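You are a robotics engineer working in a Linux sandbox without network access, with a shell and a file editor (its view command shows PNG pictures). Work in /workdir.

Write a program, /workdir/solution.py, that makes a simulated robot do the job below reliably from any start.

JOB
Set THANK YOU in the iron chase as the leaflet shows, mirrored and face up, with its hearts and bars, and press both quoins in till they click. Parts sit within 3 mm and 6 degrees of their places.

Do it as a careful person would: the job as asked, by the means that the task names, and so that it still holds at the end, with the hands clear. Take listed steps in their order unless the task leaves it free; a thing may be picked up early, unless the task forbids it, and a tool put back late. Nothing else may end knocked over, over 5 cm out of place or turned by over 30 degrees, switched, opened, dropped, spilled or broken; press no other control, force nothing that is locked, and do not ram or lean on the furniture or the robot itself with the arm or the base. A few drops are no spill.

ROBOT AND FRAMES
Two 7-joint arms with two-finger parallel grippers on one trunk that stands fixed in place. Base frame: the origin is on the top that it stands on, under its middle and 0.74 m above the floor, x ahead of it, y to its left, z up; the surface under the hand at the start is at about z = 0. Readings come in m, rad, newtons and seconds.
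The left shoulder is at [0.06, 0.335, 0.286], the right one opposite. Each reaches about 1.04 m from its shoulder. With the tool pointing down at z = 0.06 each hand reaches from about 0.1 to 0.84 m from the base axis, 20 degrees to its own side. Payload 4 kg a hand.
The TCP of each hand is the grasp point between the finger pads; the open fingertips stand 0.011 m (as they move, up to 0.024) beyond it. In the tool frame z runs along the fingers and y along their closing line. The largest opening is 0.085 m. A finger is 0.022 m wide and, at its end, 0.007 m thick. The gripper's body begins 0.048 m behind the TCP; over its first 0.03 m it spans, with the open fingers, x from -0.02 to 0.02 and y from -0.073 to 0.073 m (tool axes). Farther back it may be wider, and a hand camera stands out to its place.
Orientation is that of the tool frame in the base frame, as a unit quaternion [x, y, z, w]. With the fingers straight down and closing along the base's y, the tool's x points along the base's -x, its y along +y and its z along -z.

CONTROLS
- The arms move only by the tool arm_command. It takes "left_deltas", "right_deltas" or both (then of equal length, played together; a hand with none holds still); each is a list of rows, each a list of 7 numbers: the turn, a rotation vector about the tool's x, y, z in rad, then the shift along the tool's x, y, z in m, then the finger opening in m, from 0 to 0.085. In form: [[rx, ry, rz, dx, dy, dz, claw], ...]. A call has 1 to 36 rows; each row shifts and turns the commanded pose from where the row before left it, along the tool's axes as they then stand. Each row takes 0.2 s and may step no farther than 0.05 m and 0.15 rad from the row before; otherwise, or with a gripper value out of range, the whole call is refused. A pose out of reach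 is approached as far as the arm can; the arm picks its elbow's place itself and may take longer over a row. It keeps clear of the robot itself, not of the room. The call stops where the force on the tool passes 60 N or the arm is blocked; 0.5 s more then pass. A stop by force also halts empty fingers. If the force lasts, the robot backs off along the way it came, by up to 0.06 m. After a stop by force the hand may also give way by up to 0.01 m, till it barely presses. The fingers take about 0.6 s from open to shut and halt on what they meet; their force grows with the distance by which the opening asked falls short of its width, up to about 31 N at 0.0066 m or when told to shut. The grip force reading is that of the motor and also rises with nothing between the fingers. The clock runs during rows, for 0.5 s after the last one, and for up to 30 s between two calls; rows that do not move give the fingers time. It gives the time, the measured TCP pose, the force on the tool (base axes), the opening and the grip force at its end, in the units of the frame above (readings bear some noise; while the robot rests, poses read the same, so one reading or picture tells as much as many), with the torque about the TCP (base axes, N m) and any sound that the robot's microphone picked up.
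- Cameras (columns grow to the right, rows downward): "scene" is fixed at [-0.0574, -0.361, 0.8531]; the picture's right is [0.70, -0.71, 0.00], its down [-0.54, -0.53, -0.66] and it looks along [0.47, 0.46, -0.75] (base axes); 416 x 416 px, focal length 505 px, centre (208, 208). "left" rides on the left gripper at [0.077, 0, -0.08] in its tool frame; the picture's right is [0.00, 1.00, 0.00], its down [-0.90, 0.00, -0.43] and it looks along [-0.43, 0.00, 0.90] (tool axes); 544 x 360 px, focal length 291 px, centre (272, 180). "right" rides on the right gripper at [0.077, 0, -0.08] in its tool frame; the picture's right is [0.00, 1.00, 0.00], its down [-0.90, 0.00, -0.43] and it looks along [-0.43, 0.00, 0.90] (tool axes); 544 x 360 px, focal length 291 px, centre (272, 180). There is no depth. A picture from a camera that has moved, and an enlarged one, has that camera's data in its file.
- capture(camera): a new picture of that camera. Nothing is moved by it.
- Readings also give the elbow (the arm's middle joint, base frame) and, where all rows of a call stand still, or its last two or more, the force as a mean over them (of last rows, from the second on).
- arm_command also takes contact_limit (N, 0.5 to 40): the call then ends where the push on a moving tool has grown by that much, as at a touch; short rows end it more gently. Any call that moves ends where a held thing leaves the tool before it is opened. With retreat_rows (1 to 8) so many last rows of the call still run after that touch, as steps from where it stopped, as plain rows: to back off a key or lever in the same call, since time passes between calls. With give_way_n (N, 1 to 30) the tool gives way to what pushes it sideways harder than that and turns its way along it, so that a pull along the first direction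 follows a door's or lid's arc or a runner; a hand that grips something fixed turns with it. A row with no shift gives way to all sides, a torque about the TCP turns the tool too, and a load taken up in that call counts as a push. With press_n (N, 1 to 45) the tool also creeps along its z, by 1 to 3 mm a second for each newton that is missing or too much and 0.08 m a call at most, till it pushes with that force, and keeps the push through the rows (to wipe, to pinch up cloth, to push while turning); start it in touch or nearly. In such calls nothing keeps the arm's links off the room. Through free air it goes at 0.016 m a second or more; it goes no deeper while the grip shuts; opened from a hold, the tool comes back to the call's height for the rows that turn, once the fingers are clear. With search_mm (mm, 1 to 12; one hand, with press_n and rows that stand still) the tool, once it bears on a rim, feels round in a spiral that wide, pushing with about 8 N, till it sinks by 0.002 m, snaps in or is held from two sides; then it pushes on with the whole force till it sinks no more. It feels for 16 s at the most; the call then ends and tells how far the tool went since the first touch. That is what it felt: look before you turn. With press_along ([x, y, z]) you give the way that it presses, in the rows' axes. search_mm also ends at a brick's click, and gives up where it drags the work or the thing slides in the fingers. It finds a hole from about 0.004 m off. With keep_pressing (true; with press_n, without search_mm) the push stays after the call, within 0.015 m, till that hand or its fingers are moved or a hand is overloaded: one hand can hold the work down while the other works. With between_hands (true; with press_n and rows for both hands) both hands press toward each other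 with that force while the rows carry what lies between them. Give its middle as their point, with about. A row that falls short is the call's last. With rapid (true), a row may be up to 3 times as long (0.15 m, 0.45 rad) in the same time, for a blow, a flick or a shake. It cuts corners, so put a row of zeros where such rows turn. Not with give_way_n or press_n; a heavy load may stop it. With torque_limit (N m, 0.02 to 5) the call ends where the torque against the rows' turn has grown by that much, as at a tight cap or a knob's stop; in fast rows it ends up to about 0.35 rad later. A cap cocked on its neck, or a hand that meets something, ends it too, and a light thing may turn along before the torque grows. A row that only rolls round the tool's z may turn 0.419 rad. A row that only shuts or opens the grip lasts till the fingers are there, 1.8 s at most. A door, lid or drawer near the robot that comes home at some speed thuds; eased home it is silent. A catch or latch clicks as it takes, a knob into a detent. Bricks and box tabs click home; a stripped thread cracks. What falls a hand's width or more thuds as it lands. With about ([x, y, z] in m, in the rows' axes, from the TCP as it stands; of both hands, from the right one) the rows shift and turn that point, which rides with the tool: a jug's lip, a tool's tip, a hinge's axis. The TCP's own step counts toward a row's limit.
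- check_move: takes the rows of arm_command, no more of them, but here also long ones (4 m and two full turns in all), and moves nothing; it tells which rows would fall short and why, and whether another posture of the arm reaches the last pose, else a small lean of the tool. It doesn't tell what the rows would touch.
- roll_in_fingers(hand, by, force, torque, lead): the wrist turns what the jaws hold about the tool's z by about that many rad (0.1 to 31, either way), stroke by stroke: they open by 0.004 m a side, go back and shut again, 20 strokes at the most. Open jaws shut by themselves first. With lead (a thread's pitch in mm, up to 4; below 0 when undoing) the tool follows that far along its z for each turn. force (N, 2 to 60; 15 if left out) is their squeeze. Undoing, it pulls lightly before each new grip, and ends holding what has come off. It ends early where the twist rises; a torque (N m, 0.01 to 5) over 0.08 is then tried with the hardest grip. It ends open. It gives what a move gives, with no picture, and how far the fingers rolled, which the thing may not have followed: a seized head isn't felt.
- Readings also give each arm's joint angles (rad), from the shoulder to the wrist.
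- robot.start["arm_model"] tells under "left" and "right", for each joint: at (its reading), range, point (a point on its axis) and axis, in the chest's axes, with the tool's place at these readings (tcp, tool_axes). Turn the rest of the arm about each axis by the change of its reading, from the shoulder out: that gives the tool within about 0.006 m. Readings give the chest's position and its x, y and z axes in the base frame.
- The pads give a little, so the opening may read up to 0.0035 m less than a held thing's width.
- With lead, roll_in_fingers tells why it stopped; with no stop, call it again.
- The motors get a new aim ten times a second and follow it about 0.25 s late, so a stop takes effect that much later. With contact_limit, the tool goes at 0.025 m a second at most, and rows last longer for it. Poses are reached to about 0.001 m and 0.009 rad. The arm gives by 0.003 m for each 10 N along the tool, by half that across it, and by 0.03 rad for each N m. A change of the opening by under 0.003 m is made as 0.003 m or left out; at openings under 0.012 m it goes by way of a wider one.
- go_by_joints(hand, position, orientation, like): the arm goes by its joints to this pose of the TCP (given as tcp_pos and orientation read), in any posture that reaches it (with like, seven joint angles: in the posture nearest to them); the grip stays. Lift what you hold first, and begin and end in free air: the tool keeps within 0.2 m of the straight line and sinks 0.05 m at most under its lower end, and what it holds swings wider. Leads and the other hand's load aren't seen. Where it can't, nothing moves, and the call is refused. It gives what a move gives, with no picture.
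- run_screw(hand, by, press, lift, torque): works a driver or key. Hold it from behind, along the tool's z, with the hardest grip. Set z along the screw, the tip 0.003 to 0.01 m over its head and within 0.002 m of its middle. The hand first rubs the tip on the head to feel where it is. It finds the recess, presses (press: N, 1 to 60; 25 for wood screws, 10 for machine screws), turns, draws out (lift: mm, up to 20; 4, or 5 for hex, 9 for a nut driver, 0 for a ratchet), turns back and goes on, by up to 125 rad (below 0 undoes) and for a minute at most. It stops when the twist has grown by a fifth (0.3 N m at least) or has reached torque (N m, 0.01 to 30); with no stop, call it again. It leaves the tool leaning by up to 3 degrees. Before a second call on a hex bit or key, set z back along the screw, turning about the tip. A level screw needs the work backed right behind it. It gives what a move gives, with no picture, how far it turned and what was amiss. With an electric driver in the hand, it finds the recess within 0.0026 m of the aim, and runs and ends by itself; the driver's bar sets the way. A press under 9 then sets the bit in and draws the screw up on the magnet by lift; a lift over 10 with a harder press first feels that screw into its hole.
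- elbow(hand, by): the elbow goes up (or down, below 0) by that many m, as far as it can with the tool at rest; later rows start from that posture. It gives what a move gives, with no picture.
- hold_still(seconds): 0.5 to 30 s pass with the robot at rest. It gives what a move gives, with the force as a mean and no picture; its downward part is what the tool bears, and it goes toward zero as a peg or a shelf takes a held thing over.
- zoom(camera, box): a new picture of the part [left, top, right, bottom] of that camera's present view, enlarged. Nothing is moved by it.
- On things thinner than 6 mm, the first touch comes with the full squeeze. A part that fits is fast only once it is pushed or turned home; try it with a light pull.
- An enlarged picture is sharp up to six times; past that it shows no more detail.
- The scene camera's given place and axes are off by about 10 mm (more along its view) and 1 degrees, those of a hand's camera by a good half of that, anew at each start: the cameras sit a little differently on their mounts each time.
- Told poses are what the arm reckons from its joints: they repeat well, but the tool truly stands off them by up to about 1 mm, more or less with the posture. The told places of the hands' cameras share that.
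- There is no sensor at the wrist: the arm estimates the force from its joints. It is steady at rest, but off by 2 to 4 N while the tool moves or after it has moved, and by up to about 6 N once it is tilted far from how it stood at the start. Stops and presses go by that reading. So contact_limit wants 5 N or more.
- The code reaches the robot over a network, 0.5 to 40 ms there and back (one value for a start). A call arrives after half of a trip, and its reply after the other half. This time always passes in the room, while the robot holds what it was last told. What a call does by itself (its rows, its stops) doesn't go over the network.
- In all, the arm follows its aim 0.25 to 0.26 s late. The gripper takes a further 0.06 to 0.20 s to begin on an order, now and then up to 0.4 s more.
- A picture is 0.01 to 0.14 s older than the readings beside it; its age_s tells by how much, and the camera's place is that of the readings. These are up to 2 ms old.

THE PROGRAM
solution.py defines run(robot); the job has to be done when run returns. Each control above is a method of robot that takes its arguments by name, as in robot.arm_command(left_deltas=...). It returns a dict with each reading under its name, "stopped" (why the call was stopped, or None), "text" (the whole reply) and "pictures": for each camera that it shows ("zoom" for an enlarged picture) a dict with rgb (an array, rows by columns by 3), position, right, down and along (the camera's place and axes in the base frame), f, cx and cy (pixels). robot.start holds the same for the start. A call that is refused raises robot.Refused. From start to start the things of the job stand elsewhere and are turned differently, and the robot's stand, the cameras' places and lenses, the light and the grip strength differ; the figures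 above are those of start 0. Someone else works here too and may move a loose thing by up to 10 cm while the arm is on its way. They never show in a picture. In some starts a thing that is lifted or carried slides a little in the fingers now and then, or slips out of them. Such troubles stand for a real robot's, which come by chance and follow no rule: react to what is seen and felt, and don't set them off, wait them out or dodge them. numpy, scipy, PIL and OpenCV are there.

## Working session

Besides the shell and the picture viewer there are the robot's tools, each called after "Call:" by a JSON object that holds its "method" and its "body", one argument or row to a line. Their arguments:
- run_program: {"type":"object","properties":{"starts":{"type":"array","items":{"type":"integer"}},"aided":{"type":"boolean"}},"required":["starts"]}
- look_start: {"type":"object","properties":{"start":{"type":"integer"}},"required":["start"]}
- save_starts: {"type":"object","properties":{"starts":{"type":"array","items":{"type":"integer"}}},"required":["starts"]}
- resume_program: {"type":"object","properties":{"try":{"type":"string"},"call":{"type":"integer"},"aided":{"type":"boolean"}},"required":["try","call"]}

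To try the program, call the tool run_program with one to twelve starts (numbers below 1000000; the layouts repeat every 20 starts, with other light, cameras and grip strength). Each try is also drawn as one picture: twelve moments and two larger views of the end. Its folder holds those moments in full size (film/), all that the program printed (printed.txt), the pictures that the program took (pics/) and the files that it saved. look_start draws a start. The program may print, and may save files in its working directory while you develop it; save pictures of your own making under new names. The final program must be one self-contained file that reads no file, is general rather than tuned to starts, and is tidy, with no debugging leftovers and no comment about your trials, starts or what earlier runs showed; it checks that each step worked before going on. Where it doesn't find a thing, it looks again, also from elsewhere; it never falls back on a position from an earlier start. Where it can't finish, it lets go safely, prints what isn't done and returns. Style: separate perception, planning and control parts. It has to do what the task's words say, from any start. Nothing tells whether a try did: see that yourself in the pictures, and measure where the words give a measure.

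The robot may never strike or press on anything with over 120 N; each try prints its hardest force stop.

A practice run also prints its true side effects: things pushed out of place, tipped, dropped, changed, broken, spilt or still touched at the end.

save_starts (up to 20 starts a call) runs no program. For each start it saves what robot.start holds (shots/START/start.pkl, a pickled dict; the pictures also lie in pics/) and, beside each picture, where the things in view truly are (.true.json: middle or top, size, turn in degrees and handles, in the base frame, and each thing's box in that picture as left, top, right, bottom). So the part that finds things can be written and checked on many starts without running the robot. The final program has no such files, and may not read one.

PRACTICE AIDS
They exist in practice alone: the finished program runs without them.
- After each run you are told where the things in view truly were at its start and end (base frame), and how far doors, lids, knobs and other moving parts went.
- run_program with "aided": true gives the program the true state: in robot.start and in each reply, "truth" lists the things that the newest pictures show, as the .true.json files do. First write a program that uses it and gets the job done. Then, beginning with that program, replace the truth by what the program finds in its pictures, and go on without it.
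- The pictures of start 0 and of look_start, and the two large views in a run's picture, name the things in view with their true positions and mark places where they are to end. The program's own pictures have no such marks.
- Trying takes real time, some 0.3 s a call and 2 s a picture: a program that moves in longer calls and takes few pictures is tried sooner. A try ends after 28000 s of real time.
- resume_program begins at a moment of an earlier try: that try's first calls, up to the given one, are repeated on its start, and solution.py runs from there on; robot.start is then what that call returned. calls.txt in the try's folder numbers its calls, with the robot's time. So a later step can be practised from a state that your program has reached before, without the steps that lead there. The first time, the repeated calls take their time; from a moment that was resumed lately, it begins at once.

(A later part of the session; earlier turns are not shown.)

View /workdir/runs/045_start102/film.png

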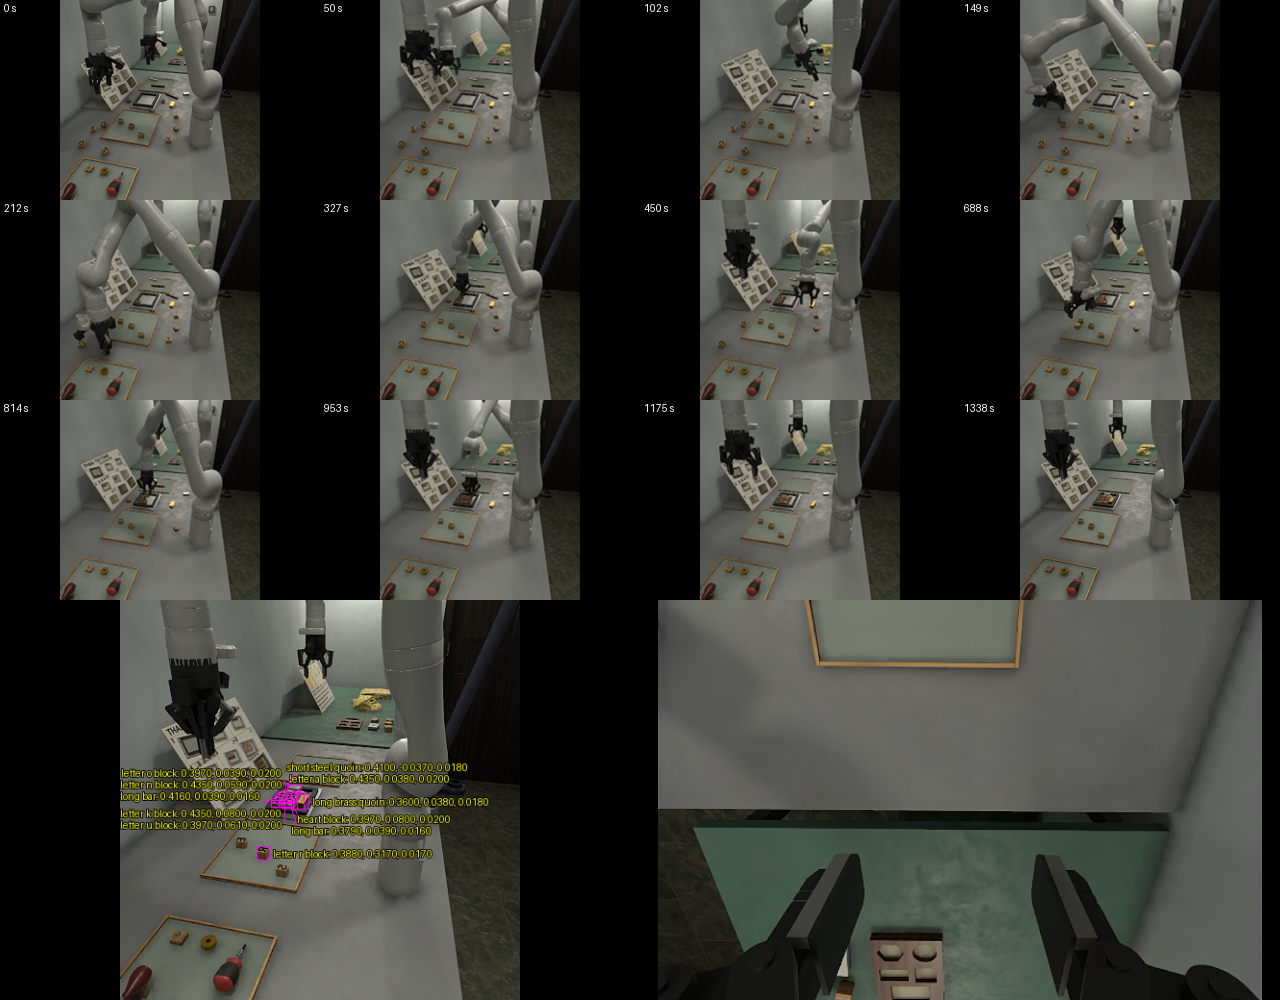

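```bash
cd /workdir; md5sum solution.py final_v7.py; cmp solution.py lib.py && echo same; for k in "left the tool" "grip missed" "not where it was" "met something" "fell short" "not found" "Not done" "both quoins have clicked"; do echo "$k: $(cat runs/04[56]_start*/printed.txt | grep -c "$k") times in $(grep -l "$k" runs/04[56]_start*/printed.txt | wc -l) tries"; done
```

```text
a7b6a87f5ea45a0af337bc376ee1cf60  solution.py
a7b6a87f5ea45a0af337bc376ee1cf60  final_v7.py
same
left the tool: 7 times in 4 tries
grip missed: 5 times in 5 tries
not where it was: 7 times in 7 tries
met something: 2 times in 2 tries
fell short: 1 times in 1 tries
not found: 2 times in 1 tries
Not done: 0 times in 0 tries
both quoins have clicked: 20 times in 20 tries
```

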